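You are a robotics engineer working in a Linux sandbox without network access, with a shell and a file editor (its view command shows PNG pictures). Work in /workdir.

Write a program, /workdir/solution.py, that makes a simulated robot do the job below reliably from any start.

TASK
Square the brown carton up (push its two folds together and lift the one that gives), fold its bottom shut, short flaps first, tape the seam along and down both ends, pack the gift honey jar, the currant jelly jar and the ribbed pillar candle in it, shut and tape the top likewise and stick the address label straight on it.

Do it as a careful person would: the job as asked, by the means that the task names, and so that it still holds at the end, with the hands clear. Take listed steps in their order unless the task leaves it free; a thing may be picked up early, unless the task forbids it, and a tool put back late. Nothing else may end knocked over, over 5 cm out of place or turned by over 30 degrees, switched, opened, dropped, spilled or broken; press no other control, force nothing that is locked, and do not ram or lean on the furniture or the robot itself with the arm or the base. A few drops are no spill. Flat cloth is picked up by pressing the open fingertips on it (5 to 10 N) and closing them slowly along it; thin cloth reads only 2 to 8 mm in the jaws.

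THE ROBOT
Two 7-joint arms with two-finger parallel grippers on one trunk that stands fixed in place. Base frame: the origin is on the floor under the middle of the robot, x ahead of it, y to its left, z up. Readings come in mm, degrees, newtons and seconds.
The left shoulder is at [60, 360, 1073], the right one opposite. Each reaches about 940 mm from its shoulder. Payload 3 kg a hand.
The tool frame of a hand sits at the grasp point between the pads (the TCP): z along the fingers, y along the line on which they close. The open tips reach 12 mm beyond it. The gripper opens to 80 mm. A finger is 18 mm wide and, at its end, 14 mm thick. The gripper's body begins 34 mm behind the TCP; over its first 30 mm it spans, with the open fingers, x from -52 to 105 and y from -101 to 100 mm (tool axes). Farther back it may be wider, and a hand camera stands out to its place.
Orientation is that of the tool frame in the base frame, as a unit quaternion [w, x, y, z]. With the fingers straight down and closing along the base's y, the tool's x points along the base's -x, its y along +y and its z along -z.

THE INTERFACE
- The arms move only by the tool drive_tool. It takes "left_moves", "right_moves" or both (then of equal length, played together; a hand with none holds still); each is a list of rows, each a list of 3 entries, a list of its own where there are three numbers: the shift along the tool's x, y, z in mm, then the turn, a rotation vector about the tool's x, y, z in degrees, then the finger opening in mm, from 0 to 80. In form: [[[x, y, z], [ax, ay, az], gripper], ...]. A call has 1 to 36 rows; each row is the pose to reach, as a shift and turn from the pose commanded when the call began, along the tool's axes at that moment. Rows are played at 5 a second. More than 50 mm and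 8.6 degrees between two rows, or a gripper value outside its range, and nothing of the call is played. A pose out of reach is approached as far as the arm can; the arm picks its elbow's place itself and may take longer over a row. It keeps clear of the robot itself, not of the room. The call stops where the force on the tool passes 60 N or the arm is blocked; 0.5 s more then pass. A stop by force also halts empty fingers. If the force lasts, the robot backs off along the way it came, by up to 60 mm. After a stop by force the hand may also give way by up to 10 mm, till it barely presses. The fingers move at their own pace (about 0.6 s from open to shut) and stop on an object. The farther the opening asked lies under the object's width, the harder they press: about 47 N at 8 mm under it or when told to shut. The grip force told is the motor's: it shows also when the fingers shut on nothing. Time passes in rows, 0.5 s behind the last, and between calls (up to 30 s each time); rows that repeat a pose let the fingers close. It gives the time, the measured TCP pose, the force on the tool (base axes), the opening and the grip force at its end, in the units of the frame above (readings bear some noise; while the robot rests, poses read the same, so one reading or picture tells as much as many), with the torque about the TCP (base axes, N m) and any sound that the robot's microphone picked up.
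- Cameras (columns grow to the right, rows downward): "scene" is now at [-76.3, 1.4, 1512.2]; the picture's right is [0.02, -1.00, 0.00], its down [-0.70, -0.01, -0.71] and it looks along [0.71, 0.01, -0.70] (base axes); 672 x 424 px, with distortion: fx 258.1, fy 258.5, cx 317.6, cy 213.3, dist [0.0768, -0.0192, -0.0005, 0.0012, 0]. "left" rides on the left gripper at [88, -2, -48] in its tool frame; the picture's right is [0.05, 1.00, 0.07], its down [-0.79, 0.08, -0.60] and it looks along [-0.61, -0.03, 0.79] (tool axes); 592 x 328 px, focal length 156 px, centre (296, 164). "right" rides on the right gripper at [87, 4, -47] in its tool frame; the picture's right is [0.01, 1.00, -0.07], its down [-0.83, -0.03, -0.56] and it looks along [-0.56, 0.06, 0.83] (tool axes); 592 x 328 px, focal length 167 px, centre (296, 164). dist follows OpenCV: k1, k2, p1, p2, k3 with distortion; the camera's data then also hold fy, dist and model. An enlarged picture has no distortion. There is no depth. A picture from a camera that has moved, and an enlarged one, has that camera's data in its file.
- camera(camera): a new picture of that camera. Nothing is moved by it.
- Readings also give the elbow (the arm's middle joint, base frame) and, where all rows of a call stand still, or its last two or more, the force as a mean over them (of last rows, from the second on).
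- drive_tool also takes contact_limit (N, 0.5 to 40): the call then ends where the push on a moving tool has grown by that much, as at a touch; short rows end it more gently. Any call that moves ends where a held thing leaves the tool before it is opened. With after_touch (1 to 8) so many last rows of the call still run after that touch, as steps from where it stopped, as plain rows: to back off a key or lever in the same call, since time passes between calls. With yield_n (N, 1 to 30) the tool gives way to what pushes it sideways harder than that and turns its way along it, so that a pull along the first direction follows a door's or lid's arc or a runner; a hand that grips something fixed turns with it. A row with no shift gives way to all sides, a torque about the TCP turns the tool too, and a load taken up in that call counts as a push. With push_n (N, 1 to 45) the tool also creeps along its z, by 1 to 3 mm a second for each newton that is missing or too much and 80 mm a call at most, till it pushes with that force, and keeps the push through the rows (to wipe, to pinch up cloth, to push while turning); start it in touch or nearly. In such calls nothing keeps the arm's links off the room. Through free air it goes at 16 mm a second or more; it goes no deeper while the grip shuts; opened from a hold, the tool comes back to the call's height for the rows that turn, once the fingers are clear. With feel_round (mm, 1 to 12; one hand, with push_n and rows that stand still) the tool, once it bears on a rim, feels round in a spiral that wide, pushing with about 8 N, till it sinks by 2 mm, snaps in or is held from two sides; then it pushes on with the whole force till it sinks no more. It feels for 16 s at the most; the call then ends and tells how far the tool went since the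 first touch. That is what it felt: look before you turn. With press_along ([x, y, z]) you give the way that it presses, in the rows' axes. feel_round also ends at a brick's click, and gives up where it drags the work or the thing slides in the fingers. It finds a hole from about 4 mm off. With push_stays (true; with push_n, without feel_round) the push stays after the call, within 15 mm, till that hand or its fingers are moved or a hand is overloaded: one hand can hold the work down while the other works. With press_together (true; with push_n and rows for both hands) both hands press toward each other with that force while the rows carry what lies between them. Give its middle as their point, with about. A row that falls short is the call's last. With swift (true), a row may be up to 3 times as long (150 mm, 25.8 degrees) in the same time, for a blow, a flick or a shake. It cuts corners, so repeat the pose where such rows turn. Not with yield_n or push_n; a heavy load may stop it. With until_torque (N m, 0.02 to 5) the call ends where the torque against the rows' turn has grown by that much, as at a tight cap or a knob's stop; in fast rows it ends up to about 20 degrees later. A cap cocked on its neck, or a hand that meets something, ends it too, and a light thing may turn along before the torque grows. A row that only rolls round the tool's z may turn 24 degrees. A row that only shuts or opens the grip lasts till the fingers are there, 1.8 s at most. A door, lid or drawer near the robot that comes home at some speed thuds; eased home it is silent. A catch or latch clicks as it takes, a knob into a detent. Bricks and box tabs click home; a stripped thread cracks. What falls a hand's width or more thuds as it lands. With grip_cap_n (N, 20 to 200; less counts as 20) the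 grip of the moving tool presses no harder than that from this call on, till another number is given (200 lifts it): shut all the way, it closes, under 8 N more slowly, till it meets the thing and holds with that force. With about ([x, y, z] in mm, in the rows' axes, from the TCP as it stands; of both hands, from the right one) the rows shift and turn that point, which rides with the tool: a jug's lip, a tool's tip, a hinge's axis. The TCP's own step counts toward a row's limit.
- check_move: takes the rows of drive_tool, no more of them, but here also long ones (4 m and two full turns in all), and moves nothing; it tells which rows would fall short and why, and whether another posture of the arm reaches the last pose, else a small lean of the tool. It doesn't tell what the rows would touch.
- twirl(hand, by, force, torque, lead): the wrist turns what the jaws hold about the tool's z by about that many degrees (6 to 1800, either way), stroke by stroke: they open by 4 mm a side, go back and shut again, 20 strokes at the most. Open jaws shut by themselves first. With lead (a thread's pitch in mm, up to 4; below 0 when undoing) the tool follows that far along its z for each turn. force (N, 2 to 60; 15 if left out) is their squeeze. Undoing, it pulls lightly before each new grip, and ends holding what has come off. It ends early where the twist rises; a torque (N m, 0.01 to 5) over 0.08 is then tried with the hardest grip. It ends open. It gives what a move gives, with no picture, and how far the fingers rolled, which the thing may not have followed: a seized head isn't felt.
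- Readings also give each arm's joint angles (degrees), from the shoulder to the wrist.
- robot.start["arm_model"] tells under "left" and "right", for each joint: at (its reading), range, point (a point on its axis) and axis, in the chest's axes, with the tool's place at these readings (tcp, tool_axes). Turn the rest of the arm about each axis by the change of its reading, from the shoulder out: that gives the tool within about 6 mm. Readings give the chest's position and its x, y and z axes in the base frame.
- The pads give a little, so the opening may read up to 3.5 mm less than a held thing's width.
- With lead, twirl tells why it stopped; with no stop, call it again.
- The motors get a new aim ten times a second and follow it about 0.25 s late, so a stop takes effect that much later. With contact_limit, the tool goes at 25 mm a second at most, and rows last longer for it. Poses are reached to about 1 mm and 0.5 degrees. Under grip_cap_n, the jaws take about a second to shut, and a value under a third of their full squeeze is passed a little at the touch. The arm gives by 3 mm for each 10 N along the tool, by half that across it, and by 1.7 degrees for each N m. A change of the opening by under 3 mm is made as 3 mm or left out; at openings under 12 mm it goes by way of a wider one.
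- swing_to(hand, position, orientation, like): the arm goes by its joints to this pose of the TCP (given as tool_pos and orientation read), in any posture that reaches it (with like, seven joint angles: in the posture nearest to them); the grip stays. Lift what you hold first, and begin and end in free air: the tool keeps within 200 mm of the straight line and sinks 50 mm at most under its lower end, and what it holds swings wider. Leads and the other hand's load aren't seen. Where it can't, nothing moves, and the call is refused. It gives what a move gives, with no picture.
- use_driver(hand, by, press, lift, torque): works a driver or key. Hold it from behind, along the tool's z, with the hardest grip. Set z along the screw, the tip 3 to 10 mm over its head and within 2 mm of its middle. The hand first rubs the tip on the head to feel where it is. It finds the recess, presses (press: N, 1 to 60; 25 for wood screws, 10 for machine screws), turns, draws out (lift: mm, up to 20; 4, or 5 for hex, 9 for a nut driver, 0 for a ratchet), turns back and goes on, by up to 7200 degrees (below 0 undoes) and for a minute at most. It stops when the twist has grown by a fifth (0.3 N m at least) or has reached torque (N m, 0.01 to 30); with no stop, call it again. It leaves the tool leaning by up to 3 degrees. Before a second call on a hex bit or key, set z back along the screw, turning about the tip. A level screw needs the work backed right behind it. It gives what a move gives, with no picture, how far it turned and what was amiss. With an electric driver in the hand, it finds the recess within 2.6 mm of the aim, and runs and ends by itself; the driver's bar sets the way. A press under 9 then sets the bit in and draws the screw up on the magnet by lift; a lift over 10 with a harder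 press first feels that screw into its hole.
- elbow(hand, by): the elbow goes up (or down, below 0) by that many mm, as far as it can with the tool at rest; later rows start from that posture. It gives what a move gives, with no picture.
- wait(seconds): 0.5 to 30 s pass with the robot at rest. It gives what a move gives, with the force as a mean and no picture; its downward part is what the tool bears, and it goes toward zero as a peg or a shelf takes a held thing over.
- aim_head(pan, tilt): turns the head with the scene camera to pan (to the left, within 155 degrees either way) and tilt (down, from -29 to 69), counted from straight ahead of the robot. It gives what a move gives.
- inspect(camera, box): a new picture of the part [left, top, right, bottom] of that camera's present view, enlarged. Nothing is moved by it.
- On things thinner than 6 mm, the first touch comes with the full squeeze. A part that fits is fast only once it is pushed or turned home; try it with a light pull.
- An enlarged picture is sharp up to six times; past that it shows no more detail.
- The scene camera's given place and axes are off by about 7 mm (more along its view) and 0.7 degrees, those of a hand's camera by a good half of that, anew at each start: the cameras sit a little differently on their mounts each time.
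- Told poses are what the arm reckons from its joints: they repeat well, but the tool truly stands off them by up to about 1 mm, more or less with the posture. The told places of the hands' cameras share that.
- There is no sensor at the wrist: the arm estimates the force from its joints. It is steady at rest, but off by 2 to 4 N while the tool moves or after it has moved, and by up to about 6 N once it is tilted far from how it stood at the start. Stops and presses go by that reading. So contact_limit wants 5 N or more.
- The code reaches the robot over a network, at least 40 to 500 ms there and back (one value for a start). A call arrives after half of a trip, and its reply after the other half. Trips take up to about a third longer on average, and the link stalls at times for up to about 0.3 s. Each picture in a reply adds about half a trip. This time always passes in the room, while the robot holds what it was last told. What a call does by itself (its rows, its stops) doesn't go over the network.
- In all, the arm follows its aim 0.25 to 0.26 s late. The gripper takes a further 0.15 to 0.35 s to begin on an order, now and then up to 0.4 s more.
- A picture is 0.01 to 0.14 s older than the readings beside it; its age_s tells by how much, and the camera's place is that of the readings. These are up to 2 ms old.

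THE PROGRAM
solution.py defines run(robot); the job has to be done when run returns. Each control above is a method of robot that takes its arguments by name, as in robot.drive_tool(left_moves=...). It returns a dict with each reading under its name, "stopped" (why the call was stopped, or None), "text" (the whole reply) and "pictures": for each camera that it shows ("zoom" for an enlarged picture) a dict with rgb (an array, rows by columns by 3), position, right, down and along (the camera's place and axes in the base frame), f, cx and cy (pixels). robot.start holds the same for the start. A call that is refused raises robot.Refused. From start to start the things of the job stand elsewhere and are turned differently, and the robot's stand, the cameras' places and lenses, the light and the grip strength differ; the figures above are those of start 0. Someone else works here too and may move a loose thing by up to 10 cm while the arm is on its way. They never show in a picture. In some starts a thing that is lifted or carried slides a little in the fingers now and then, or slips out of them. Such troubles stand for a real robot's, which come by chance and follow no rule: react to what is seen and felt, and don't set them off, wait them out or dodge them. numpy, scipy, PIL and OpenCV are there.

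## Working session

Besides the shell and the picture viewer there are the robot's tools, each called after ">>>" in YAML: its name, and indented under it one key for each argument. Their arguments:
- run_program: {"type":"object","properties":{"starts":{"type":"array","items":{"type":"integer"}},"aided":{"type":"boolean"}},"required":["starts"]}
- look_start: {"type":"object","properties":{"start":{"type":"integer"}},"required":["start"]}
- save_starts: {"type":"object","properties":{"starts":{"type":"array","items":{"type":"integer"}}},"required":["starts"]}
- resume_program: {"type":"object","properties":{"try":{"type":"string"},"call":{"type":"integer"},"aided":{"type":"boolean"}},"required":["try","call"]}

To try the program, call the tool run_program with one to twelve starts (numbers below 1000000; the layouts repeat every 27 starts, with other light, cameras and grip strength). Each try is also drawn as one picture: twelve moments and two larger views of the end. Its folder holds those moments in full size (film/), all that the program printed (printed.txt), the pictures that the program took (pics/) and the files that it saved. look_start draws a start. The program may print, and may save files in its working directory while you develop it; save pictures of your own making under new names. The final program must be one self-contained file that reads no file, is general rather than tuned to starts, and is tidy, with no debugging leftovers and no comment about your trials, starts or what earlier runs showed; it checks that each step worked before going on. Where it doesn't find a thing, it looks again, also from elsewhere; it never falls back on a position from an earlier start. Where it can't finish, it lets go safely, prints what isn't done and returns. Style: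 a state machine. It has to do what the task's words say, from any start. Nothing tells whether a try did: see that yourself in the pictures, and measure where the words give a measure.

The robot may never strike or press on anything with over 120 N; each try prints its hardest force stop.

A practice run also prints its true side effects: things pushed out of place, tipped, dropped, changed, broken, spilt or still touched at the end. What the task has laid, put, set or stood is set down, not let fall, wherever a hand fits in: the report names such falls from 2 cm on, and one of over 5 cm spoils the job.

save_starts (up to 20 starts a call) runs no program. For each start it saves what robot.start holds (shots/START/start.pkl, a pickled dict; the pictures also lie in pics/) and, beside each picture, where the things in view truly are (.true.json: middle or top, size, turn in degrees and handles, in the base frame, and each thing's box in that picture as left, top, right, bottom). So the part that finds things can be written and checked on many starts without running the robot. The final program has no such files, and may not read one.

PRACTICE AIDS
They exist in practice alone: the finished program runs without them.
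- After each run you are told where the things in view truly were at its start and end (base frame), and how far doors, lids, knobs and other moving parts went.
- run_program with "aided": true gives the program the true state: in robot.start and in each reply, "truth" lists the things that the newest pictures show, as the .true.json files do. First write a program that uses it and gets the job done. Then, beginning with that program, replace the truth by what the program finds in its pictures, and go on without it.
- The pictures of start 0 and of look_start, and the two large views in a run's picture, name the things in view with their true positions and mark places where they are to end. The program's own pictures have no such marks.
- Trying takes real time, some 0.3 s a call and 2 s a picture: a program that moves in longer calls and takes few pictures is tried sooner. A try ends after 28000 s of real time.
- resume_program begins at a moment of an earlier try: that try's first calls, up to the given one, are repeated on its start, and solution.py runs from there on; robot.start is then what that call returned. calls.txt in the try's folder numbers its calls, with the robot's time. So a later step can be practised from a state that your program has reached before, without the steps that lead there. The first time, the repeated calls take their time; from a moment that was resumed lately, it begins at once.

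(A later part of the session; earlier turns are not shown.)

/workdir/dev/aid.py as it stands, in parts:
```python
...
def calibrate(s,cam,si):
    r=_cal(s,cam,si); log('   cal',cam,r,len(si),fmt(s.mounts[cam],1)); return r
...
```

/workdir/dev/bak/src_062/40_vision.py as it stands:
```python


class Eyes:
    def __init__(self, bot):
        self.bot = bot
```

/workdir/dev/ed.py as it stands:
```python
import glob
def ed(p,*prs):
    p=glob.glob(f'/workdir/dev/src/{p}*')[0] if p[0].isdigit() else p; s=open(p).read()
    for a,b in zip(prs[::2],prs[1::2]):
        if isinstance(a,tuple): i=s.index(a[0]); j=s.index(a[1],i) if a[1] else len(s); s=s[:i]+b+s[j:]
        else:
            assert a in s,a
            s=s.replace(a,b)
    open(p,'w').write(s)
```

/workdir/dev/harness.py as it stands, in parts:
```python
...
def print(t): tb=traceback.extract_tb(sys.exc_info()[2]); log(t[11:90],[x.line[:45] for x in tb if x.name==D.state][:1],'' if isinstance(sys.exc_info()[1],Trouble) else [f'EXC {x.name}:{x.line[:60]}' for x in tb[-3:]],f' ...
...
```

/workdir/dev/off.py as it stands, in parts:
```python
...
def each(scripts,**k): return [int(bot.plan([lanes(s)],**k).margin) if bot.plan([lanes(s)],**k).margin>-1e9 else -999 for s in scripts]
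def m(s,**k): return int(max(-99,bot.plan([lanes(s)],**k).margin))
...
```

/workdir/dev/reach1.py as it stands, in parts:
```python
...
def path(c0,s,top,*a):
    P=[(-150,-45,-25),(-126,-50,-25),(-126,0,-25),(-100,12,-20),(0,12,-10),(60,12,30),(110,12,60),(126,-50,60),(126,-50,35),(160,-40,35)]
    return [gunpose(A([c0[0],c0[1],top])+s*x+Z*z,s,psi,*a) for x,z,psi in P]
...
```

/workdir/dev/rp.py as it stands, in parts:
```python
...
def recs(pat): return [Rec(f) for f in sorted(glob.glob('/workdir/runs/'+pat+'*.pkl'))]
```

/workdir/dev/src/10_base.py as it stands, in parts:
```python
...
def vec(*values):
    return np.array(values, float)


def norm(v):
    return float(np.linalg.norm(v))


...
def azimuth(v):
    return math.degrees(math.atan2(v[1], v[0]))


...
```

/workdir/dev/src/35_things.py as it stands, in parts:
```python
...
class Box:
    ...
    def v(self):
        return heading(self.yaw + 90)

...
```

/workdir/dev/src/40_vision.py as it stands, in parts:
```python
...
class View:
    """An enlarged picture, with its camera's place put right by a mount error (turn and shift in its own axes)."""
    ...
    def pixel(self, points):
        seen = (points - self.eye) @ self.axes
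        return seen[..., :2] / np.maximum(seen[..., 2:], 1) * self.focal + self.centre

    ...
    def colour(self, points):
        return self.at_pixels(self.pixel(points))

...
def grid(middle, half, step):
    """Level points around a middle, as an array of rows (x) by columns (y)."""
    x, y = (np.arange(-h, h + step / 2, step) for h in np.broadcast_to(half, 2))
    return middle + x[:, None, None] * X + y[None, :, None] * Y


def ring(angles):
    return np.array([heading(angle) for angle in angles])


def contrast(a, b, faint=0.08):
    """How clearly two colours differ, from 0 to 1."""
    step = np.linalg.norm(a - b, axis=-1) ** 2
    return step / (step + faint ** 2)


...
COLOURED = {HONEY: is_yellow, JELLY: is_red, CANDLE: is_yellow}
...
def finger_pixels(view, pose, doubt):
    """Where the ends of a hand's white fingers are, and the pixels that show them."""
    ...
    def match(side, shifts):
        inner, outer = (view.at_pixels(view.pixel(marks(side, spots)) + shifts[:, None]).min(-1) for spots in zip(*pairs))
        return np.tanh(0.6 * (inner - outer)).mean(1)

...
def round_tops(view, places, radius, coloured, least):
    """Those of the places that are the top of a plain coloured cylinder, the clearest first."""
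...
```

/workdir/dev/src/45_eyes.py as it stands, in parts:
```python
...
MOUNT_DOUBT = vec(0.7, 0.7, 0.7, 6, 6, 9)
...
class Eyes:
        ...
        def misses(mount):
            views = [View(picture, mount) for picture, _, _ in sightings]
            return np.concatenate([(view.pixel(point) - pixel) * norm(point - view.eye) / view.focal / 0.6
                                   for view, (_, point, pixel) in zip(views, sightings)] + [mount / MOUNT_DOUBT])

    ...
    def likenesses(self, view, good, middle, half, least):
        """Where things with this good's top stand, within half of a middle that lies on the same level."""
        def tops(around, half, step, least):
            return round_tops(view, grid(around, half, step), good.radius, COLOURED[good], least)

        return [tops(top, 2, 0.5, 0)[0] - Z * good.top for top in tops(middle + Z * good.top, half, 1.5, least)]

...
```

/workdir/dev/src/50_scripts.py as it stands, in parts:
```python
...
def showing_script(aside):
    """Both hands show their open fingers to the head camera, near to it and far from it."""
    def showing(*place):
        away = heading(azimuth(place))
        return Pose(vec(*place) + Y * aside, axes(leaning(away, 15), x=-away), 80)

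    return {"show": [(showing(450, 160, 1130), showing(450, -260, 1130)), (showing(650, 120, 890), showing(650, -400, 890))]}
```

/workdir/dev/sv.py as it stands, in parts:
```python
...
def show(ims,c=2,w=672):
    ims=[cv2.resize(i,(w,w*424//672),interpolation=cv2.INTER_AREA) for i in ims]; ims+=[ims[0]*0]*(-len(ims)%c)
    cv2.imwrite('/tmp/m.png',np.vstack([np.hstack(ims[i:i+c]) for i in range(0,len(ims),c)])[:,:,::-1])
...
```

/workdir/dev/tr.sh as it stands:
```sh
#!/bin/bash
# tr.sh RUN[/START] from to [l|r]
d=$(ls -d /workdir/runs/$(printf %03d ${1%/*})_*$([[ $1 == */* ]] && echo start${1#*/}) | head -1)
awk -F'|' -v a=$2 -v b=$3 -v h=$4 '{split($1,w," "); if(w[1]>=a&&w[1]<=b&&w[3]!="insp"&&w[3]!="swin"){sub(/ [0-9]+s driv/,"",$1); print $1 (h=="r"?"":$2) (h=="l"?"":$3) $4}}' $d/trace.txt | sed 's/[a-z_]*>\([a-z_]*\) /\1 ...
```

```bash
cd /workdir/dev; grep -h "cal scene" ../runs/08[46]_*/log.txt | paste - - ; ls ../runs/086_start4/pics | head -30 | tr '\n' ' '; sed -n '/^class View/,/^def grid/p;/^def finger_pixels/,/^def [a-eg-z]/p' src/40_vision.py; cat mont.py pv.py rp.py
```

```text
   cal scene 8 8 -0.1,-0.3,0.2,3.4,5.9,12.3	   cal scene 6 7 0.7,0.1,0.1,-14.5,2.1,21.3
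   cal scene 7 8 1.0,-0.2,-0.0,1.0,5.8,-5.9	   cal scene 8 8 -0.8,0.2,-0.6,0.7,1.4,17.4
   cal scene 8 8 0.4,-0.8,0.1,0.4,4.7,0.6	   cal scene 8 8 -0.1,-0.4,-0.1,-9.5,3.9,10.0
   cal scene 6 7 1.2,0.6,-0.1,-8.6,0.7,18.2	   cal scene 8 8 0.0,-0.2,-0.5,4.3,2.0,-7.8
   cal scene 8 8 -0.1,-0.3,0.2,3.3,5.4,12.5	   cal scene 6 7 0.8,0.1,0.1,-14.9,2.6,21.6
   cal scene 7 8 1.0,-0.2,-0.0,1.0,5.8,-5.9	   cal scene 8 8 0.3,0.4,-0.5,-7.4,1.9,12.7
   cal scene 5 7 -1.0,-0.7,-0.8,14.8,-0.9,6.6	   cal scene 8 8 0.4,-0.8,0.1,0.6,4.6,0.7
   cal scene 8 8 -0.1,-0.5,-0.1,-9.1,3.5,9.7	   cal scene 5 7 7.4,0.1,0.1,0.2,101.5,29.0
   cal scene 8 8 0.0,-0.2,-0.5,4.6,2.2,-7.8	   cal scene 8 8 0.0,0.2,-0.1,4.8,1.1,1.9
000_left.json 000_left.png 000_right.json 000_right.png 000_scene.json 000_scene.png 004_zoom.json 004_zoom.png 005_zoom.json 005_zoom.png 008_zoom.json 008_zoom.png 009_zoom.json 009_zoom.png 010_zoom.json 010_zoom.png 011_zoom.json 011_zoom.png 016_zoom.json 016_zoom.png 026_zoom.json 026_zoom.png 027_zoom.json 027_zoom.png 030_zoom.json 030_zoom.png 031_zoom.json 031_zoom.png 033_zoom.json 033_zoom.png class View:
    """An enlarged picture, with its camera's place put right by a mount error (turn and shift in its own axes)."""

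    def __init__(self, picture, mount):
        told = np.column_stack([picture["right"], picture["down"], picture["along"]])
        self.picture, self.size = picture, vec(*picture["rgb"].shape[1::-1])
        self.axes = told @ Rotation.from_rotvec(mount[:3], degrees=True).as_matrix()
        self.eye = vec(*picture["position"]) + told @ mount[3:]
        self.focal, self.centre = picture["f"], vec(picture["cx"] - 0.5, picture["cy"] - 0.5)

    @cached_property
    def logs(self):
        """Logarithms of the colours: their differences do not depend on the light."""
        return np.log(cv2.GaussianBlur(np.float32(self.picture["rgb"]), (0, 0), 0.7) + 10)

    @cached_property
    def edges(self):
        """For each of twelve directions of a line, how near each pixel lies to an edge that runs that way."""
        def slope(angle):
            return np.linalg.norm(right * cos(angle) + down * sin(angle), axis=2, keepdims=True)

        down, right = np.gradient(cv2.GaussianBlur(self.logs, (0, 0), 0.8), axis=(0, 1))
        edges = [contrast(np.maximum(slope(angle + 90) - 3 * slope(angle), 0), 0, 0.03) for angle in range(0, 180, 15)]
        return ndimage.gaussian_filter(ndimage.maximum_filter(ndimage.uniform_filter(edges, (1, 3, 3)), (1, 5, 5)),
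                                       (0, 1.5, 1.5))

    def pixel(self, points):
        seen = (points - self.eye) @ self.axes
        return seen[..., :2] / np.maximum(seen[..., 2:], 1) * self.focal + self.centre

    def shows(self, points):
        pixels = self.pixel(points)
        return ((pixels > 1) & (pixels < self.size - 2)).all(-1)

    def at_pixels(self, pixels):
        where = [pixels[..., 1], pixels[..., 0]]
        return np.stack([ndimage.map_coordinates(self.logs[..., i], where, order=1, mode="nearest") for i in range(3)], -1)

    def colour(self, points):
        return self.at_pixels(self.pixel(points))

    def onto(self, points, height):
        """Moves points along their lines of sight to this height."""
        sight = points - self.eye
        return self.eye + sight * (height - self.eye[2]) / sight[..., 2:]


def grid(middle, half, step):
def finger_pixels(view, pose, doubt):
    """Where the ends of a hand's white fingers are, and the pixels that show them."""
    def marks(side, spots):
        return np.array([pose.p + pose.R @ vec(FINGER_HALF_WIDTH, side * (pose.gap / 2 + y), z) for y, z in spots])

    heights = (-4, -1, 2, 5, 8)
    pairs = [((10.2, z), (7.6, z)) for z in heights] + [((12.6, z), (15.4, z)) for z in heights]
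    pairs += [((y, 9.2), (y, 12.2)) for y in (10.4, 11, 11.6, 12.2)]

    def match(side, shifts):
        inner, outer = (view.at_pixels(view.pixel(marks(side, spots)) + shifts[:, None]).min(-1) for spots in zip(*pairs))
        return np.tanh(0.6 * (inner - outer)).mean(1)

    scale = view.focal / ((pose.p - view.eye) @ view.axes[:, 2])
    shifts = grid(np.zeros(3), doubt, doubt / 45).reshape(-1, 3)[:, :2] * scale
    common = shifts[np.argmax(match(1, shifts) + match(-1, shifts))]
    shifts = common + grid(np.zeros(3), 5, 0.2).reshape(-1, 3)[:, :2] * scale
    sightings = []
    for side in (1, -1):
        score, end = match(side, shifts), marks(side, [(11.4, 6)])[0]
        if score.max() > 0.25:
            sightings.append((end, view.pixel(end) + shifts[score.argmax()]))
    return sightings


def round_tops(view, places, radius, coloured, least):
#!/usr/bin/env python3
"""mont.py [-c cols] [-w width] files/ids... -> /tmp/m.png (ids are picture numbers in the latest run)"""
import sys,glob,os
from PIL import Image,ImageDraw
a=sys.argv[1:]; cols=2; w=672; run=sorted(glob.glob('/workdir/runs/*'),key=lambda s:int(os.path.basename(s).split('_')[0]))[-1]; out='/tmp/m.png'
while a and a[0].startswith('-'):
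    if a[0]=='-c': cols=int(a[1])
    if a[0]=='-w': w=int(a[1])
    if a[0]=='-o': out=a[1]
    if a[0]=='-r': run=glob.glob('/workdir/runs/%03d_*'%int(a[1]))[0]
    a=a[2:]
fs=[]
allp=sorted(glob.glob(run+'/pics/*.png'),key=lambda s:int(os.path.basename(s).split('_')[0]))
for x in a:
    if x=='all': fs+=[f for f in allp if not os.path.basename(f).startswith('000')]
    elif x.startswith('last'): fs+=allp[-int(x[4:]):]
    elif x.isdigit(): fs+=sorted(glob.glob(run+'/pics/%03d_*.png'%int(x)))
    elif os.path.exists(x): fs.append(x)
    else: fs+=sorted(glob.glob(run+'/'+x))
ims=[]
for f in fs:
    im=Image.open(f).convert('RGB'); im=im.resize((w,int(im.height*w/im.width)),Image.LANCZOS)
    d=ImageDraw.Draw(im); t=os.path.basename(f)[:-4]; d.rectangle([0,0,6*len(t)+4,11],fill='black'); d.text((2,0),t,fill='yellow'); ims.append(im)
rows=[ims[i:i+cols] for i in range(0,len(ims),cols)]
M=Image.new('RGB',(w*min(cols,len(ims)),sum(max(i.height for i in r) for r in rows))); y=0
for r in rows:
    for k,i in enumerate(r): M.paste(i,(k*w,y))
    y+=max(i.height for i in r)
M.save(out); print(run,M.size,[os.path.basename(f) for f in fs])
#!/usr/bin/env python3
"""pv.py [-c cols] [-w w] globs-of-see-pickles -> /tmp/m.png (last view of each)"""
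import sys,glob,pickle,cv2,os,subprocess
a=sys.argv[1:]; o=[]
while a[0][0]=='-': o+=a[:2]; a=a[2:]
fs=[]
for g in a:
    for f in sorted(glob.glob('/workdir/runs/'+g+'*.pkl')):
        d=pickle.load(open(f,'rb')); v=(d['views'] or [x[1] for x in d['args'] if isinstance(x,tuple) and x[0]=='V'])[-1]
        n='/tmp/'+f.split('/')[-2].replace('_start','s')+'_'+os.path.basename(f)[4:13]+'.png'; cv2.imwrite(n,cv2.imdecode(v['rgb'],1)[...,::-1]); fs.append(n)
subprocess.run(['python','/workdir/dev/mont.py',*o,*fs],stdout=subprocess.DEVNULL)
"""replay of recorded finder calls"""
from sv import *
def mkview(P):
    v=View(dict(P,rgb=cv2.imdecode(P['rgb'],1)),np.zeros(6)); v.axes=P['axes']; v.eye=P['eye']; return v
def unplain(x):
    if isinstance(x,tuple) and len(x) and isinstance(x[0],str): return mkview(x[1]) if x[0]=='V' else Box(*x[1:]) if x[0]=='B' else next(g for g in GOODS if g.name==x[1])
    return x
class Rec:
    def __init__(s,f):
        s.f=f; d=pickle.load(open(f,'rb')); s.name=d['name']; s.args=[unplain(x) for x in d['args']]; s.views=[mkview(v) for v in d['views']]; s.T=d['truth']; s.balls=d['balls']
        s.e=e=Eyes.__new__(Eyes); e.table=d['table']; e.arm_balls=lambda:s.balls; s.view=next((x for x in s.args if isinstance(x,View)),None) or s.views[0]; s.tag=f.split('runs/')[1].replace('_start','/').replace('see_','')[:-4]
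    def __call__(s,*a):
        it=iter(s.views+s.views[-1:]*50); s.e.look=lambda *a,**k:next(it)
        try: return getattr(s.e,s.name)(*(a or s.args))
        except Trouble: return None
def recs(pat): return [Rec(f) for f in sorted(glob.glob('/workdir/runs/'+pat+'*.pkl'))]
```

```bash
cd /workdir/dev; cat > cal.py <<'E'
from off import *
import json,os,re
def load(d):
    out=[]; show=showing_script(0)['show']; tr=open(d+'/trace.txt').read().split('\n') if os.path.exists(d+'/trace.txt') else None
    fs=sorted(glob.glob(d+'/pics/0*_zoom.png'))[:4]
    for f,(i,h) in zip(fs,((0,0),(0,1),(1,0),(1,1))):
        P=json.load(open(f[:-3]+'json')); P['rgb']=cv2.imread(f)[...,::-1].copy(); out.append((P,show[i][h]))
    return out
if __name__=='__main__':
  ims=[]
  for d in sys.argv[1:]:
    row=[]
    for P,pose in load('/workdir/runs/'+d):
        if not row and not ims: print(P.keys())
        P.setdefault('f',P.get('fx')); v=View(P,np.zeros(6)); im=P['rgb'][...,::-1].copy()
        for pt,px in finger_pixels(v,pose,45):
            cv2.circle(im,tuple(int(x) for x in v.pixel(pt)),4,(255,0,0),2); cv2.circle(im,tuple(int(x) for x in px),5,(0,0,255),2)
        row.append(cv2.resize(im,(400,252)))
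    ims.append(np.hstack(row))
  cv2.imwrite('/tmp/m.png',np.vstack(ims))
E
python cal.py 086_start4 086_start1 086_start17 086_start9
```

```text
dict_keys(['position', 'right', 'down', 'along', 'f', 'cx', 'cy', 'age_s', 'rgb'])
```

View /tmp/m.png

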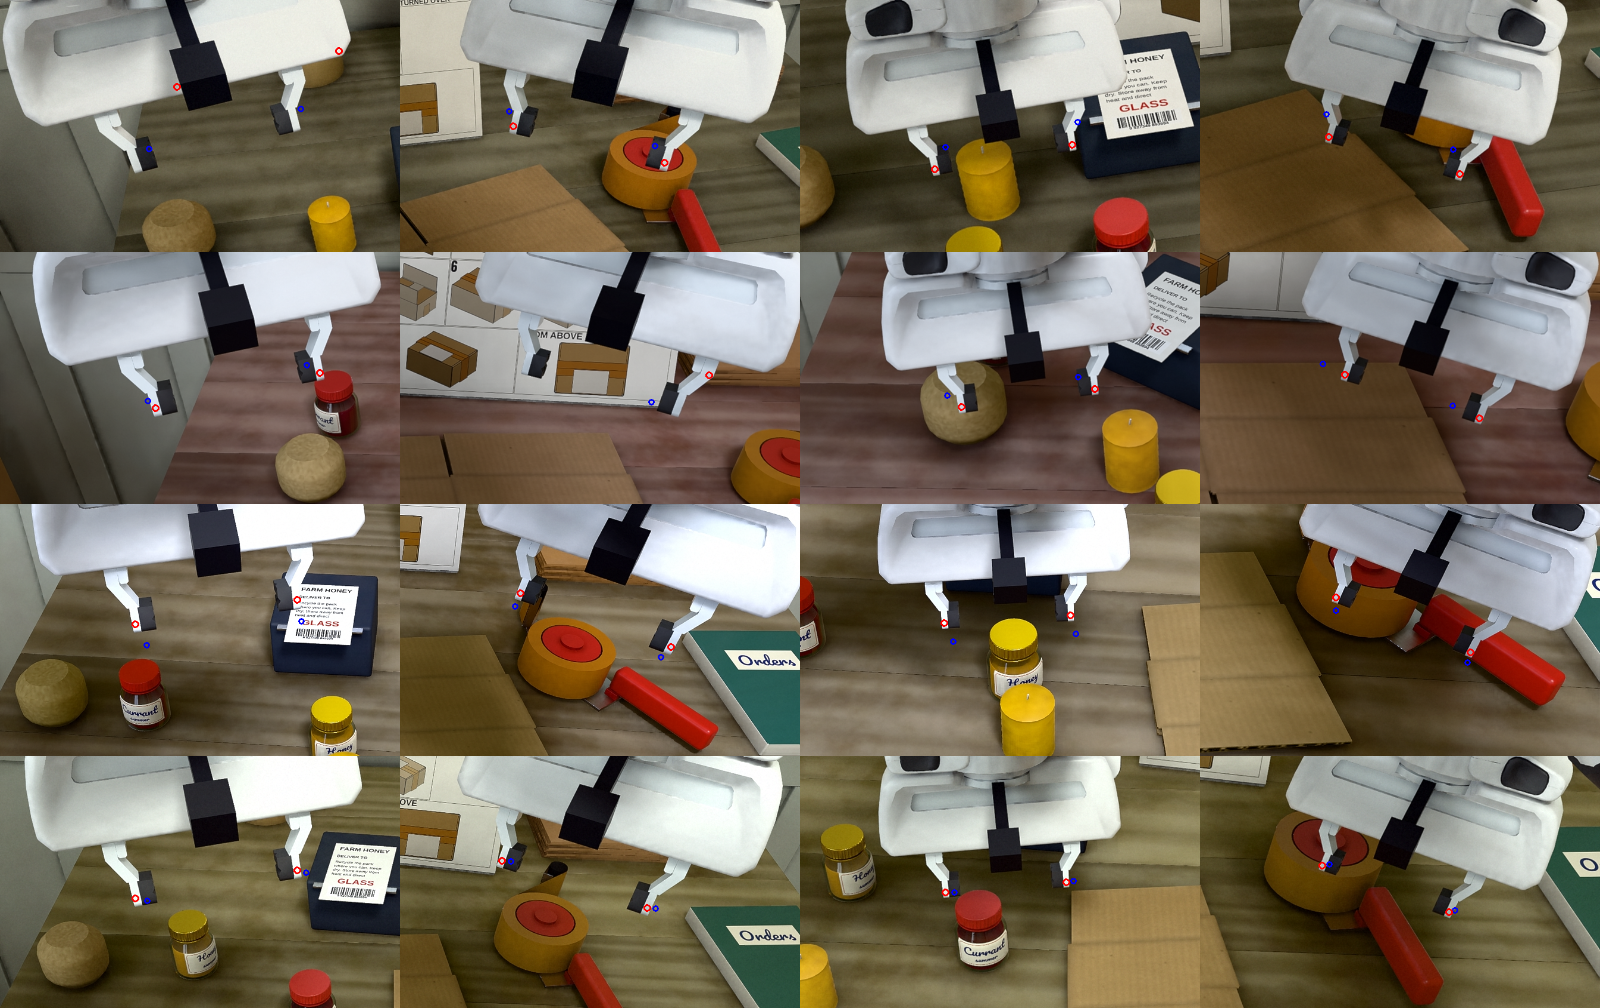

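```bash
cd /workdir/dev; cat > e1.py <<'E'
from ed import ed
ed('40','''    common = shifts[np.argmax(match(1, shifts) + match(-1, shifts))]
''','''    common = shifts[np.argmax(sum(ndimage.maximum_filter(match(side, shifts).reshape(91, 91), 5) for side in (1, -1)))]
''')
ed('45',('        def misses(mount):','    def arm_balls'),'''        def misses(mount):
            views = [View(picture, mount) for picture, _, _ in sightings]
            return np.reshape([(view.pixel(point) - pixel) * norm(point - view.eye) / view.focal
                               for view, (_, point, pixel) in zip(views, sightings)], (-1, 2))

        def faults(mount, trust):
            return np.r_[(misses(mount) * trust[:, None]).ravel() / 0.6, mount / MOUNT_DOUBT]

        mount = np.zeros(6)
        for leeway in (40, 20, 10, 5, 3, 3):
            trust = 1 / (1 + (misses(mount) ** 2).sum(1) / leeway ** 2)
            mount = least_squares(faults, mount, args=[trust]).x
        self.mounts[camera] = mount
        return int((trust > 0.5).sum())

''')
ed('50','''    return {"show": [(showing(450, 160, 1130), showing(450, -260, 1130)), (showing(650, 120, 890), showing(650, -400, 890))]}''',
'''    return {"show": [(showing(x, left, z), showing(x, right, z))
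                     for x, left, right, z in ((450, 160, -260, 1130), (470, 260, -130, 1000), (650, 120, -400, 890))]}''')
ed('60','sightings) >= 5','sightings) >= 8')
E
python e1.py; sed -n '/^def grid/,/^def [a-fh-z]/p' src/40_vision.py | head -8; cat > t6.py <<'E'
from cal import *
print(each([showing_script(a) for a in(0,20,40)]))
for d in sorted(glob.glob('/workdir/runs/08[46]_*'))+sorted(glob.glob('/workdir/runs/074_*')):
    S=[(P,*s) for P,pose in load(d) for s in finger_pixels(View(P,np.zeros(6)),pose,45)]
    e=Eyes.__new__(Eyes); e.mounts={}; n=e.calibrate('scene',S); print(d[-11:],n,len(S),' '.join(f'{x:.1f}' for x in e.mounts['scene']))
E
python t6.py
```

```text
def grid(middle, half, step):
    """Level points around a middle, as an array of rows (x) by columns (y)."""
    x, y = (np.arange(-h, h + step / 2, step) for h in np.broadcast_to(half, 2))
    return middle + x[:, None, None] * X + y[None, :, None] * Y


def ring(angles):
[22, 22, 22]
/084_start0 4 6 -0.5 -0.1 0.2 1.2 1.3 11.4
/084_start1 4 6 0.1 -0.5 -0.0 -4.9 -4.2 14.5
084_start13 3 5 0.6 0.0 -0.1 -1.1 0.6 -6.0
084_start17 4 7 -0.9 0.1 -0.5 2.4 0.8 17.7
/084_start2 4 6 -0.1 -0.4 0.2 -4.4 -1.3 0.7
/084_start3 4 5 -0.1 -0.6 -0.1 -7.4 3.1 9.6
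/084_start4 4 5 0.7 0.1 -0.2 -0.8 -6.7 19.3
/084_start6 4 4 0.2 0.2 -0.6 -0.7 4.1 -9.0
/086_start0 4 5 -0.3 -0.1 0.2 1.4 3.5 12.2
/086_start1 4 6 0.1 -0.5 -0.0 -4.9 -4.2 14.5
086_start13 3 5 0.6 0.0 -0.1 -1.1 0.6 -6.0
086_start14 4 5 0.3 0.0 -0.6 -2.5 2.0 15.2
086_start17 4 5 -0.8 0.3 -0.6 0.2 2.2 16.9
/086_start2 4 6 -0.1 -0.4 0.2 -4.5 -1.4 0.5
/086_start3 5 6 -1.1 -1.4 -0.4 1.5 -7.2 6.0
/086_start4 4 5 0.8 0.1 -0.1 -1.4 -4.6 18.0
/086_start6 4 5 0.3 0.2 -0.5 -0.8 5.5 -9.1
/086_start9 4 5 -0.0 0.4 -0.1 1.2 0.5 2.0
/074_start0 4 6 -0.5 -0.1 0.2 1.2 1.0 11.4
074_start13 3 5 0.5 0.0 -0.0 -1.3 -0.2 -6.4
074_start17 4 6 -0.6 0.3 -0.5 0.2 3.0 17.3
/074_start3 5 6 -1.1 -1.4 -0.4 1.5 -7.2 6.0
/074_start6 4 5 0.2 0.2 -0.6 -0.9 4.5 -9.4
/074_start8 4 5 -0.3 -0.1 0.3 0.3 0.1 3.4
```

```bash
cd /workdir/dev; sed -i 's/(1,0),(1,1)/(2,0),(2,1)/' cal.py; python t6.py | paste - -
```

```text
[22, 22, 22]	/084_start0 8 8 0.1 -0.2 0.2 2.8 7.1 12.5
/084_start1 8 8 0.7 -0.5 -0.0 -4.9 1.6 14.3	084_start13 7 8 1.3 -0.0 -0.1 -0.9 8.3 -5.0
084_start17 8 8 -0.7 0.4 -0.5 -1.5 2.8 17.7	/084_start2 8 8 0.6 -0.8 0.2 0.1 6.4 1.7
/084_start3 8 8 -0.1 -0.4 -0.1 -10.9 3.8 7.9	/084_start4 8 8 1.3 0.5 0.1 -6.6 0.9 19.9
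/084_start6 8 8 0.1 -0.3 -0.5 5.9 3.6 -9.3	/086_start0 8 8 0.2 -0.3 0.2 4.0 8.4 11.6
/086_start1 8 8 0.6 -0.5 -0.0 -4.3 1.0 13.8	086_start13 7 8 1.3 -0.0 -0.1 -0.9 8.3 -5.0
086_start14 8 8 0.5 0.4 -0.4 -7.1 3.8 14.5	086_start17 8 8 -0.7 0.5 -0.6 -2.6 2.7 17.4
/086_start2 8 8 0.6 -0.9 0.2 0.9 6.6 1.3	/086_start3 8 8 0.1 -0.4 -0.1 -10.2 5.8 10.2
/086_start4 8 8 1.1 0.3 -0.1 -3.9 -1.3 19.2	/086_start6 8 8 0.2 -0.2 -0.6 4.3 3.9 -7.1
/086_start9 8 8 0.2 -0.0 -0.1 7.0 3.6 2.2	/074_start0 8 8 0.1 -0.2 0.2 3.0 6.7 13.2
074_start13 7 8 1.2 -0.0 0.0 -1.1 8.2 -4.4	074_start17 8 8 -0.7 0.2 -0.6 1.3 2.6 18.0
/074_start3 8 8 0.2 -0.5 -0.1 -10.0 6.2 10.0	/074_start6 8 8 0.3 -0.2 -0.5 4.0 5.2 -8.4
/074_start8 8 8 0.1 0.4 0.3 -6.1 4.6 4.7	
```

```bash
cd /workdir/dev; sed -n '/^def ring/,/^def [a-qs-z]/p;/^def round_tops/,/^def lying_outline/p' src/40_vision.py; grep -n -A6 '^def hue\|^def is_\|^COLOURED' src/40_vision.py | head -50; sed -n '/cwa@57\|=clear_way@57/,/=clear_way@169/p' ../runs/086_start2/log.txt | cut -c1-100 | tr '\n' ';' | tr -s ' '; ls ../runs/086_start3/see_03[7-9]* ../runs/086_start17/see_03[4-7]* ../runs/086_start14/see_04[12]* ../runs/086_start2/see_00[5-9]* | xargs -n1 basename | tr '\n' ' '
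```

```text
def ring(angles):
    return np.array([heading(angle) for angle in angles])


def contrast(a, b, faint=0.08):
def round_tops(view, places, radius, coloured, least):
    """Those of the places that are the top of a plain coloured cylinder, the clearest first."""
    places = places.reshape(-1, 3)
    spokes = ring(range(0, 360, 12))
    places = places[coloured(view.colour(places[:, None] + spokes[::6] * radius * 0.6)).all(1) & view.shows(places)]
    places = places[coloured(view.colour(places[:, None] + spokes * (radius - 3) - 8 * Z)).mean(1) > 0.92]
    inside = view.colour(places[:, None] + spokes * radius * 0.75)
    plain = 1 - contrast(inside, np.median(inside, 1, keepdims=True), 0.5).mean(1)
    rim = contrast(*(view.colour(places[:, None] + spokes * (radius + off)) for off in (-1.3, 1.3)), 0.2)
    away = (places - view.eye)[:, :2] @ spokes[:, :2].T
    score, found = plain * (rim * np.where(away > 0, 1.6, 0.4)).mean(1), []
    for i in np.argsort(-score)[:(score > least).sum()]:
        if all(norm(places[i] - other) > 2.1 * radius for other in found):
            found.append(places[i])
    return found


def has_neck(view, top):
    """Whether the colour changes down the side under a round top, as on a jar but not on a candle."""
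    sides = top + ring(azimuth(view.eye - top) + np.arange(-60, 61, 15)) * 22
    red = view.colour(sides[:, None] - np.arange(6, 27)[:, None] * Z)[..., 0]
    return np.sort(np.ptp(red, axis=1))[:5].mean() > 0.15


def light_oblongs(view, points, level, step):
    """The patches among level points that are lighter than level and have the label's size."""
    light = broad(ndimage.binary_fill_holes(view.colour(points).min(-1) > level), 9 / step)
    for patch in patches(light, points, 7000 / step ** 2):
        middle, yaw, length, width = rectangle(patch)
        if abs(length / 2 - LABEL_HALF_LENGTH) < 6 and abs(width / 2 - LABEL_HALF_WIDTH) < 5:
            yield Box(middle, yaw)


def lightness_beside(view, label, wider):
    """How light it is along the long sides of a label's place, this far outside them."""
    spots = [label.at(along, side * (LABEL_HALF_WIDTH + wider)) for side in (-1, 1) for along in range(-50, 51, 10)]
    return np.median(np.exp(view.colour(np.array(spots)).min(-1)))


def shows_tape(view, box, spots):
    """Whether spots (along, up) on the carton's middle line are more orange than the card on both sides."""
    def orange(across):
        return view.colour(np.array([box.at(along, across, up) for along, up in spots])) @ vec(1, 0, -1)

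    return (np.minimum(orange(-5), orange(5)) > (orange(-52) + orange(52)) / 2 + 0.2).mean() > 0.85


# ---------------------------------------------------------------- fitting the carton to a picture

def slabs(box, upper, lower):
    """Walls and flaps of an upright carton, each as a corner and three edges; upper and lower are flap angles."""
    parts = []
    for wall, up, down in zip(WALLS, upper, lower):
        half, rim = (LONG_HINGE[0], SHORT_HINGE[1]) if wall[0] else (SHORT_HINGE[0], LONG_HINGE[1])
        for angle, length, width, mirror in ((0, -2 * rim, half, 1), (up, FLAP - 1, half - 3, 1), (down, FLAP - 1, half - 3, -1)):
            spots = ((0, 0, -width), (length, 0, -width), (0, 0, width), (0, CARD, -width))
            corner, *ends = ((box.on_flap(wall, angle, *spot) - box.c) * vec(1, 1, mirror) for spot in spots)
            parts.append([box.c + corner, *(end - corner for end in ends)])
    return np.array(parts)


def lying_slabs(box):
    """The same of a carton that lies on a long wall, whose middle is box.c."""
    tube = Box(heading(box.corner) * LONG_HINGE[0] + Y * CARD, 0, box.corner)
    parts = slabs(tube, [0] * 4, [0] * 4) @ np.array([box.u, Z, -box.v])
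    parts[:, 0] += box.c
    return parts


EDGE_MARKS = np.array([[(1, t, end, face), (0, 1, 0, 0)] for t in np.linspace(0.08, 0.92, 7) for end in (0, 1) for face in (0, 1)]
                      + [[(1, end, t, face), (0, 0, 1, 0)] for t in np.linspace(0.05, 0.95, 10) for end in (0, 1) for face in (0, 1)])
FREE_EDGES = EDGE_MARKS[:, 0, 1] > 0.3
RIGHT_FLAP = slice(10, 11)
NO_SLABS = np.zeros((0, 4, 3))


def edge_marks(parts):
    """Points on the edges of slabs, and the directions of those edges."""
    return np.einsum("mek,skx->esmx", EDGE_MARKS, parts).reshape(2, -1, 3)


def hidden(points, eye, parts, balls):
    """Which points lie behind slabs or balls."""
    sight = eye - points
    sight /= np.linalg.norm(sight, axis=1, keepdims=True)
    to_slab = np.linalg.inv(parts[:, 1:])
    start, way = (points - parts[:, :1]) @ to_slab, sight @ to_slab + 1e-12
    low, high = -start / way, (1 - start) / way
    inside = np.maximum(low, high).min(2) - np.maximum(np.minimum(low, high).max(2), 0)
    aside = np.linalg.norm(np.cross(balls[:, None, :3] - points, sight), axis=2)
    before = (eye - balls[:, :3]) @ sight.T > balls[:, 3:]
    return (inside > 0.3).any(0) | (before & (aside < balls[:, 3:])).any(0)


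def fit_slabs(view, shape, guess, doubt, balls):
    """The figures near guess for which the edges of shape(figures) lie on edges of the picture, and how well they do."""
    random, span = np.random.default_rng(0), np.arange(-70, 70.1, 0.5)
    figures, spread = vec(*guess), np.diag(doubt) ** 2
    for blur in (5, 2.5, 1.2, 0.6):
        points, along = edge_marks(shape(figures))
        shown = ~hidden(points, view.eye, shape(figures), balls) & view.shows(points)
        if shown.sum() < 60:
            return figures, 0.0
        pixels = view.pixel(points[shown])
        along = view.pixel(points[shown] + 0.01 * along[shown]) - pixels
        along /= np.linalg.norm(along, axis=1, keepdims=True)
        normal = along[:, ::-1] * (1, -1)
        lines = pixels[:, None] + span[:, None] * normal[:, None]
        colours = np.mean([view.at_pixels(lines + along[:, None] * off) for off in (-3, 0, 3)], 0)
        edge = contrast(np.roll(colours, 2, 1), np.roll(colours, -2, 1), 0.15)
        edge[:, :3] = edge[:, -3:] = 0
        edge = np.sqrt(edge) * (edge == ndimage.maximum_filter1d(edge, 3, 1))
        fading = -0.5 * (np.arange(-6 * blur // 1, 6 * blur + 1) / (2 * blur)) ** 2
        near_edge = np.exp(ndimage.grey_dilation(np.log(edge + 1e-3), structure=fading[None]))
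        slopes = np.array([((view.pixel(edge_marks(shape(figures + 0.1 * step))[0][shown]) - pixels) * normal).sum(1) / 0.1
                           for step in np.eye(len(figures))])
        start = figures
        for _ in range(4):
            tries = random.multivariate_normal(figures, spread, 1500)
            columns = np.clip(np.rint(2 * (tries - start) @ slopes).astype(int) + len(span) // 2, 0, len(span) - 1)
            score = near_edge[np.arange(len(pixels)), columns].mean(1)
            best = tries[np.argsort(0.001 * (((tries - guess) / doubt) ** 2).sum(1) - score)[:60]]
            figures, spread = best[:20].mean(0), 1.3 * np.cov(best.T) + np.diag(doubt) ** 2 * (0.01 * blur) ** 2
    return figures, float(score.max())


def support(view, marks, parts, balls, shifts):
    """How well edge marks lie on edges of the picture, after each of some shifts; those behind parts do not count."""
    points, along = marks[:, ~hidden(marks[0], view.eye, parts, balls)]
    x, y = (view.pixel(points + 0.01 * along) - view.pixel(points)).T
    ways = np.rint(np.degrees(np.arctan2(y, x)) / 15).astype(int) % 12
    pixels = np.clip(view.pixel(points + shifts[:, None]), 0, view.size - 1).astype(int)
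    return view.edges[ways, pixels[..., 1], pixels[..., 0]].sum(1) / max(len(marks[0]) / 5, len(points))


def lying_outline(box, good, eye):
68:def hue(colour):
69-    """From 0 for red to 1 for yellow; not a number where the colour is pale."""
70-    r, g, b = np.moveaxis(np.exp(colour), -1, 0)
71-    return (g - b) / np.where(r > 1.9 * np.minimum(g, b), np.maximum(r - b, 1), np.nan)
72-
73-
74:def is_red(colour):
75-    return hue(colour) < 0.3
76-
77-
78:def is_yellow(colour):
79-    return hue(colour) > 0.5
80-
81-
82:COLOURED = {HONEY: is_yellow, JELLY: is_red, CANDLE: is_yellow}
83-
84-
85-def broad(mask, radius):
86-    """The parts of a mask that a disc of this radius fits into."""
87-    disc = cv2.getStructuringElement(cv2.MORPH_ELLIPSE, (2 * round(radius) + 1,) * 2)
88-    return cv2.morphologyEx(np.uint8(mask), cv2.MORPH_OPEN, disc)
=clear_way@57;=survey@64; good pil e -43,-12;=clear_way@74;=survey@80; good pil e -43,-12;=clear_way@90;=survey@96; good pil [583.0, 151.0, 779.0]0 FAIL; good pil [583.0, 151.0, 779.0]0 FAIL;=clear_way@109;=survey@126; good pil e -43,-11;=clear_way@136;=survey@143; good pil e -43,-12;=clear_way@153;=survey@159; good pil e -43,-12;=clear_way@169;see_0411_good_pil.pkl see_0415_good_below_pil.pkl see_0418_upright_carton_.pkl see_0419_good_pil.pkl see_0422_good_below_pil.pkl see_0427_good_pil.pkl see_0428_good_pil.pkl see_0341_upright_carton_.pkl see_0342_good_hon.pkl see_0343_good_jel.pkl see_0344_good_pil.pkl see_0348_good_below_hon.pkl see_0358_good_below_hon.pkl see_0361_good_below_hon.pkl see_0364_good_below_hon.pkl see_0367_good_below_hon.pkl see_0372_good_hon.pkl see_0374_good_hon.pkl see_0376_good_jel.pkl see_0377_good_pil.pkl see_0051_label_.pkl see_0054_gun_.pkl see_0055_good_hon.pkl see_0056_good_jel.pkl see_0057_good_pil.pkl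 see_0062_good_below_pil.pkl see_0066_lying_carton_.pkl see_0068_label_.pkl see_0071_gun_.pkl see_0072_good_hon.pkl see_0073_good_jel.pkl see_0074_good_pil.pkl see_0078_good_below_pil.pkl see_0082_lying_carton_.pkl see_0084_label_.pkl see_0087_gun_.pkl see_0088_good_hon.pkl see_0089_good_jel.pkl see_0090_good_pil.pkl see_0094_good_below_pil.pkl see_0098_lying_carton_.pkl see_0372_upright_carton_.pkl see_0373_good_hon.pkl see_0374_good_pil.pkl see_0378_good_below_hon.pkl see_0388_good_below_hon.pkl see_0391_good_below_hon.pkl see_0394_good_below_hon.pkl see_0397_good_below_hon.pkl 
```

```bash
cd /workdir/dev; python pv.py -c 3 -w 520 '086_start2/see_0074_good' '086_start3/see_0388_good' '086_start17/see_0358_good' '086_start14/see_0422_good' '086_start14/see_0419_good' '086_start3/see_006[0-4]_good_b'; ./tr.sh 86/3 58 65 l; sed -n '/=clear_way@57/,/=clear_way@80/p' ../runs/086_start3/log.txt;  sed -n '/=pack@391/,/=pack@452/p' ../runs/086_start14/log.txt | cut -c1-110
```

```text
59 way>move_aside>carry>swing l* 400,450,1300 F-1,1,1 T0,-0.2,0 g79.7/0 
61 clear_way>carry approach l* 688,-38,865 F0,2,-1 T-0.1,-0.1,0 g79.7/0 
63 lear_way>move_aside>gently reach l* 688,-38,805 F0,0,-1 T0,0,0 g65.7/0 
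64 clear_way>move_aside>jaws l* 688,-38,805 F0,0,0 T0,0,-0.1 g0/16 
65 77s wait back_off l 688,-38,805 F0,0,-1 T0,0,0 g0/15 
=clear_way@57
clear_way: the honey jar is not in the jaws ['self.move_aside(min(self.in_way, key=lambda g']  @64
=find_good@69
=survey@70
=clear_way@80
=pack@391
   plan 0/6 margin -18
=pack@410
   good pil e -2,-19
   upri 664,-224,-26,92 [nan,nan,nan,nan] tilt 90 e 0,0,1,0 [-19,1,-59,-73] fit 0.60
=pack@418
   good pil [665.0, 16.0, 761.0]0 FAIL
pack: the pillar candle is not to be seen from the right hand ['self.carry(good, place, scripts)']  @422
=find_good@426
=pack@427
   good pil e -12,-16
   upri 664,-224,-26,92 [nan,nan,nan,nan] tilt 90 e 1,0,1,0 [-19,1,-59,-72] fit 0.57
=pack@434
   good pil e -10,-10
   upri 664,-223,-26,92 [nan,nan,nan,nan] tilt 90 e 1,0,0,0 [-19,2,-60,-72] fit 0.58
=pack@452
```

View /tmp/m.png

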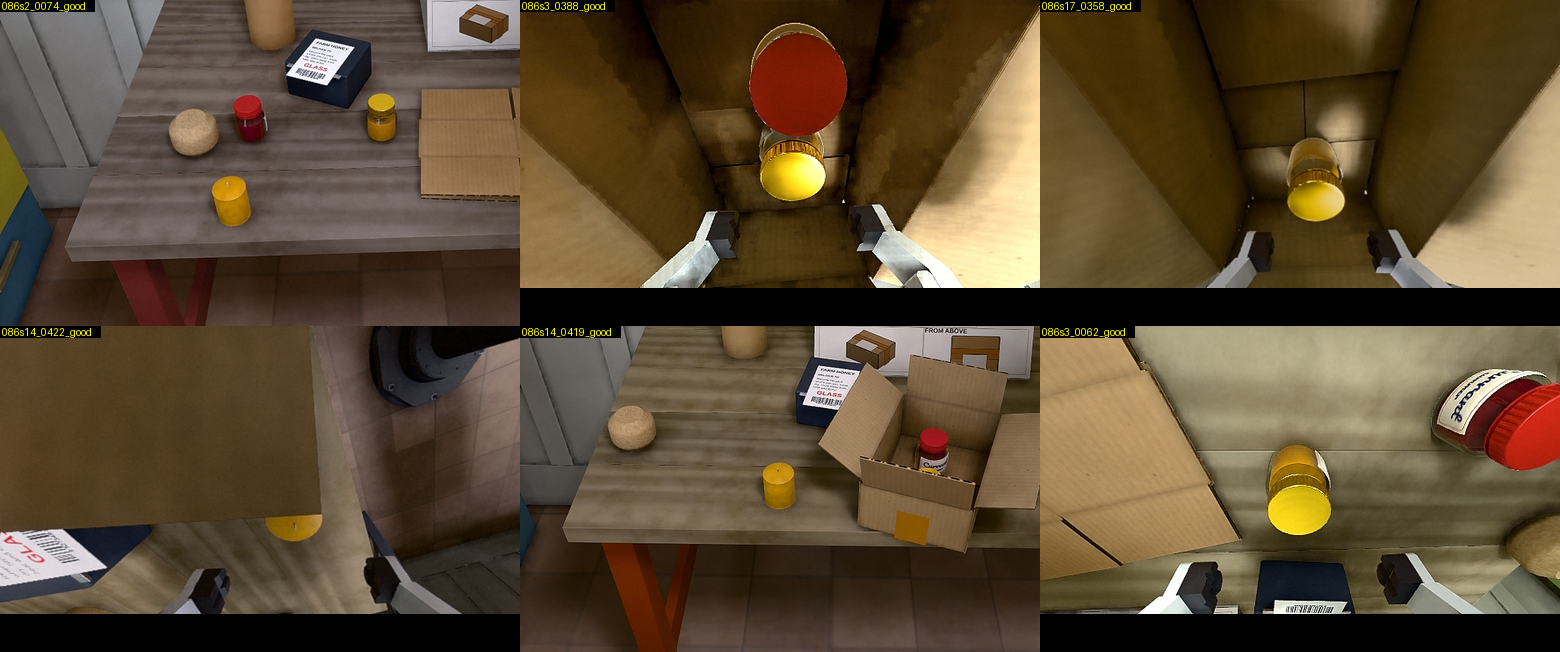

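```bash
cd /workdir/dev; cat > t6.py <<'E'
from rp import *
for r in recs('086_start2/see_00[5-9]*_good_pil')+recs('086_start14/see_04*_good_pil'):
    good,middle=r.args; t=next(t for k,t in r.T.items() if good.name in k); p=vec(*t['centre'][:2],middle[2]); v=r.view
    def neck(top):
        sides = top + ring(azimuth(v.eye - top) + np.arange(-60, 61, 15)) * 22
        red = v.colour(sides[:, None] - np.arange(6, 27)[:, None] * Z)[..., 0]
        return np.sort(np.ptp(red, axis=1))[:5].mean()
    def sc(top):
        return next((round(l,2) for l in np.arange(1,0,-.02) if round_tops(v,top[None],good.radius,COLOURED[good],l)),0)
    print(r.tag,[((q-p)[:2],round(float(neck(q+Z*good.top)),2),sc(q+Z*good.top)) for q in r.e.likenesses(v,good,middle,(240,340),0.3)],'true',sc(p+Z*good.top),max(sc(x) for x in grid(p+Z*good.top,4,2).reshape(-1,3)))
E
python t6.py | sed 's/array//g; s/np.float64//g'
```

```text
086/2/0057_good_pil [(([ 168. , -236.3]), 0.28, (0.82)), (([-43. , -11.3]), 0.13, (0.66)), (([ 104.5, -230.8]), 0.49, (0.48)), (([ 3. , -1.8]), 0.05, (0.62))] true 0.62 0.62
086/2/0074_good_pil [(([ 168. , -236.3]), 0.28, (0.82)), (([-43. , -11.8]), 0.13, (0.64)), (([ 104.5, -230.8]), 0.49, (0.5)), (([ 3. , -1.8]), 0.05, (0.62))] true 0.62 0.62
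086/2/0090_good_pil [(([ 168. , -236.3]), 0.28, (0.82)), (([-43. , -11.8]), 0.14, (0.66)), (([ 104.5, -230.8]), 0.48, (0.5)), (([ 3. , -1.8]), 0.05, (0.64))] true 0.62 0.64
086/14/0411_good_pil [(([-122. , -186.6]), 0.7, (0.72)), (([-1. , -1.1]), 0.08, (0.68)), (([-114.5, -298.1]), 0.34, (0.54)), (([ -54. , -269.6]), 0.17, (0.54)), (([  -3. , -150.1]), 0.21, (0.48)), (([-137.5,  260.9]), 0.09, (0.46)), (([  50.5, -204.1]), 0.12, (0.4)), (([-15. , -93.1]), 0.27, (0.44)), (([ -32.5, -218.1]), 0.19, (0.38)), (([  13.5, -290.1]), 0.05, (0.36)), (([-158.5,   41.4]), 0.12, (0.34))] true 0.66 0.66
086/14/0419_good_pil [(([-121.5, -187.1]), 0.68, (0.72)), (([-1. , -1.1]), 0.07, (0.68)), (([-114.5, -300.1]), 0.35, (0.52)), (([ -54. , -270.1]), 0.17, (0.54)), (([  -3. , -150.1]), 0.21, (0.48)), (([-15.5, -94.1]), 0.26, (0.46)), (([-137.5,  260.4]), 0.08, (0.42)), (([  50.5, -204.1]), 0.11, (0.38)), (([ -26. , -204.1]), 0.17, (0.38)), (([  13.5, -290.1]), 0.05, (0.38)), (([-158. ,   43.9]), 0.12, (0.34))] true 0.66 0.66
086/14/0427_good_pil [(([-1.5, -1.1]), 0.07, (0.68)), (([-121. , -187.1]), 0.67, (0.68)), (([ -54. , -269.6]), 0.16, (0.54)), (([-114.5, -299.1]), 0.36, (0.52)), (([-137. ,  263.4]), 0.1, (0.44)), (([  50.5, -204.6]), 0.12, (0.4)), (([ -34. , -222.1]), 0.18, (0.38)), (([-13.5, -92.6]), 0.29, (0.38)), (([  12.5, -291.6]), 0.04, (0.34)), (([-158. ,   42.4]), 0.11, (0.34)), (([ -14.5, -170.6]), 0.24, (0.34))] true 0.68 0.68
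086/14/0428_good_pil [(([-122. , -186.6]), 0.7, (0.72)), (([-1.5, -1.1]), 0.08, (0.68)), (([-114.5, -298.1]), 0.37, (0.54)), (([ -54. , -270.1]), 0.16, (0.54)), (([  -3. , -149.6]), 0.2, (0.5)), (([-15.5, -94.1]), 0.26, (0.46)), (([-137. ,  261.9]), 0.1, (0.44)), (([  50.5, -205.1]), 0.11, (0.4)), (([  13.5, -290.1]), 0.05, (0.38)), (([ -26. , -204.1]), 0.16, (0.38)), (([-158. ,   43.4]), 0.12, (0.36))] true 0.66 0.66
086/14/0435_good_pil [(([-121.5, -187.1]), 0.68, (0.7)), (([-1. , -1.6]), 0.08, (0.68)), (([-114.5, -298.6]), 0.36, (0.54)), (([ -54. , -270.1]), 0.17, (0.54)), (([  -3. , -150.1]), 0.2, (0.48)), (([-137. ,  261.4]), 0.09, (0.44)), (([-15. , -93.6]), 0.26, (0.46)), (([ -26. , -204.1]), 0.16, (0.38)), (([  50.5, -205.1]), 0.11, (0.38)), (([  13.5, -290.1]), 0.05, (0.38)), (([-158.5,   40.9]), 0.13, (0.36))] true 0.66 0.66
```

```bash
cd /workdir/dev; sed -n '/^def contrast/,/^def hue/p' src/40_vision.py; cat > t6.py <<'E'
from rp import *
r=recs('086_start2/see_0074_good_pil')[0]
good,middle=r.args; t=next(t for k,t in r.T.items() if good.name in k); p=vec(*t['centre'][:2],middle[2]); v=r.view
im=v.picture['rgb'][...,::-1].copy(); c=v.pixel(p+Z*30).astype(int); K=8
im=cv2.resize(im[c[1]-45:c[1]+45,c[0]-45:c[0]+45],None,fx=K,fy=K,interpolation=cv2.INTER_CUBIC); im0=im.copy()
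for q in (p+vec(3,-2,0),p+vec(-43,-12,0)):
    for s in ring(range(0,360,12)): cv2.circle(im,tuple(((v.pixel(q+Z*good.top+s*good.radius)-c+45.5)*K).astype(int).tolist()),2,(255,0,0),-1)
    top=q+Z*good.top; sp=ring(range(0,360,12))
    print((10*contrast(*(v.colour(top+sp*(good.radius+o)) for o in(-1.3,1.3)),0.2)))
cv2.imwrite('/tmp/m.png',np.hstack([im0,im]))
E
python t6.py
```

```text
def contrast(a, b, faint=0.08):
    """How clearly two colours differ, from 0 to 1."""
    step = np.linalg.norm(a - b, axis=-1) ** 2
    return step / (step + faint ** 2)


def hue(colour):
[8.5 8.7 8.7 8.7 9.  9.3 9.4 9.7 9.8 9.7 9.7 8.  7.6 5.  2.1 2.3 2.9 8.5 9.2 9.5 9.5 8.9 9.5 9.2 8.8 8.2 7.6 7.7 8.  8.2]
[9.5 3.3 8.5 8.9 2.6 1.7 9.1 9.4 9.4 9.2 9.5 9.8 9.8 9.7 9.7 9.6 9.6 9.7 9.6 9.6 9.5 9.3 9.2 8.3 8.  9.1 9.7 5.8 0.3 1.7]
```

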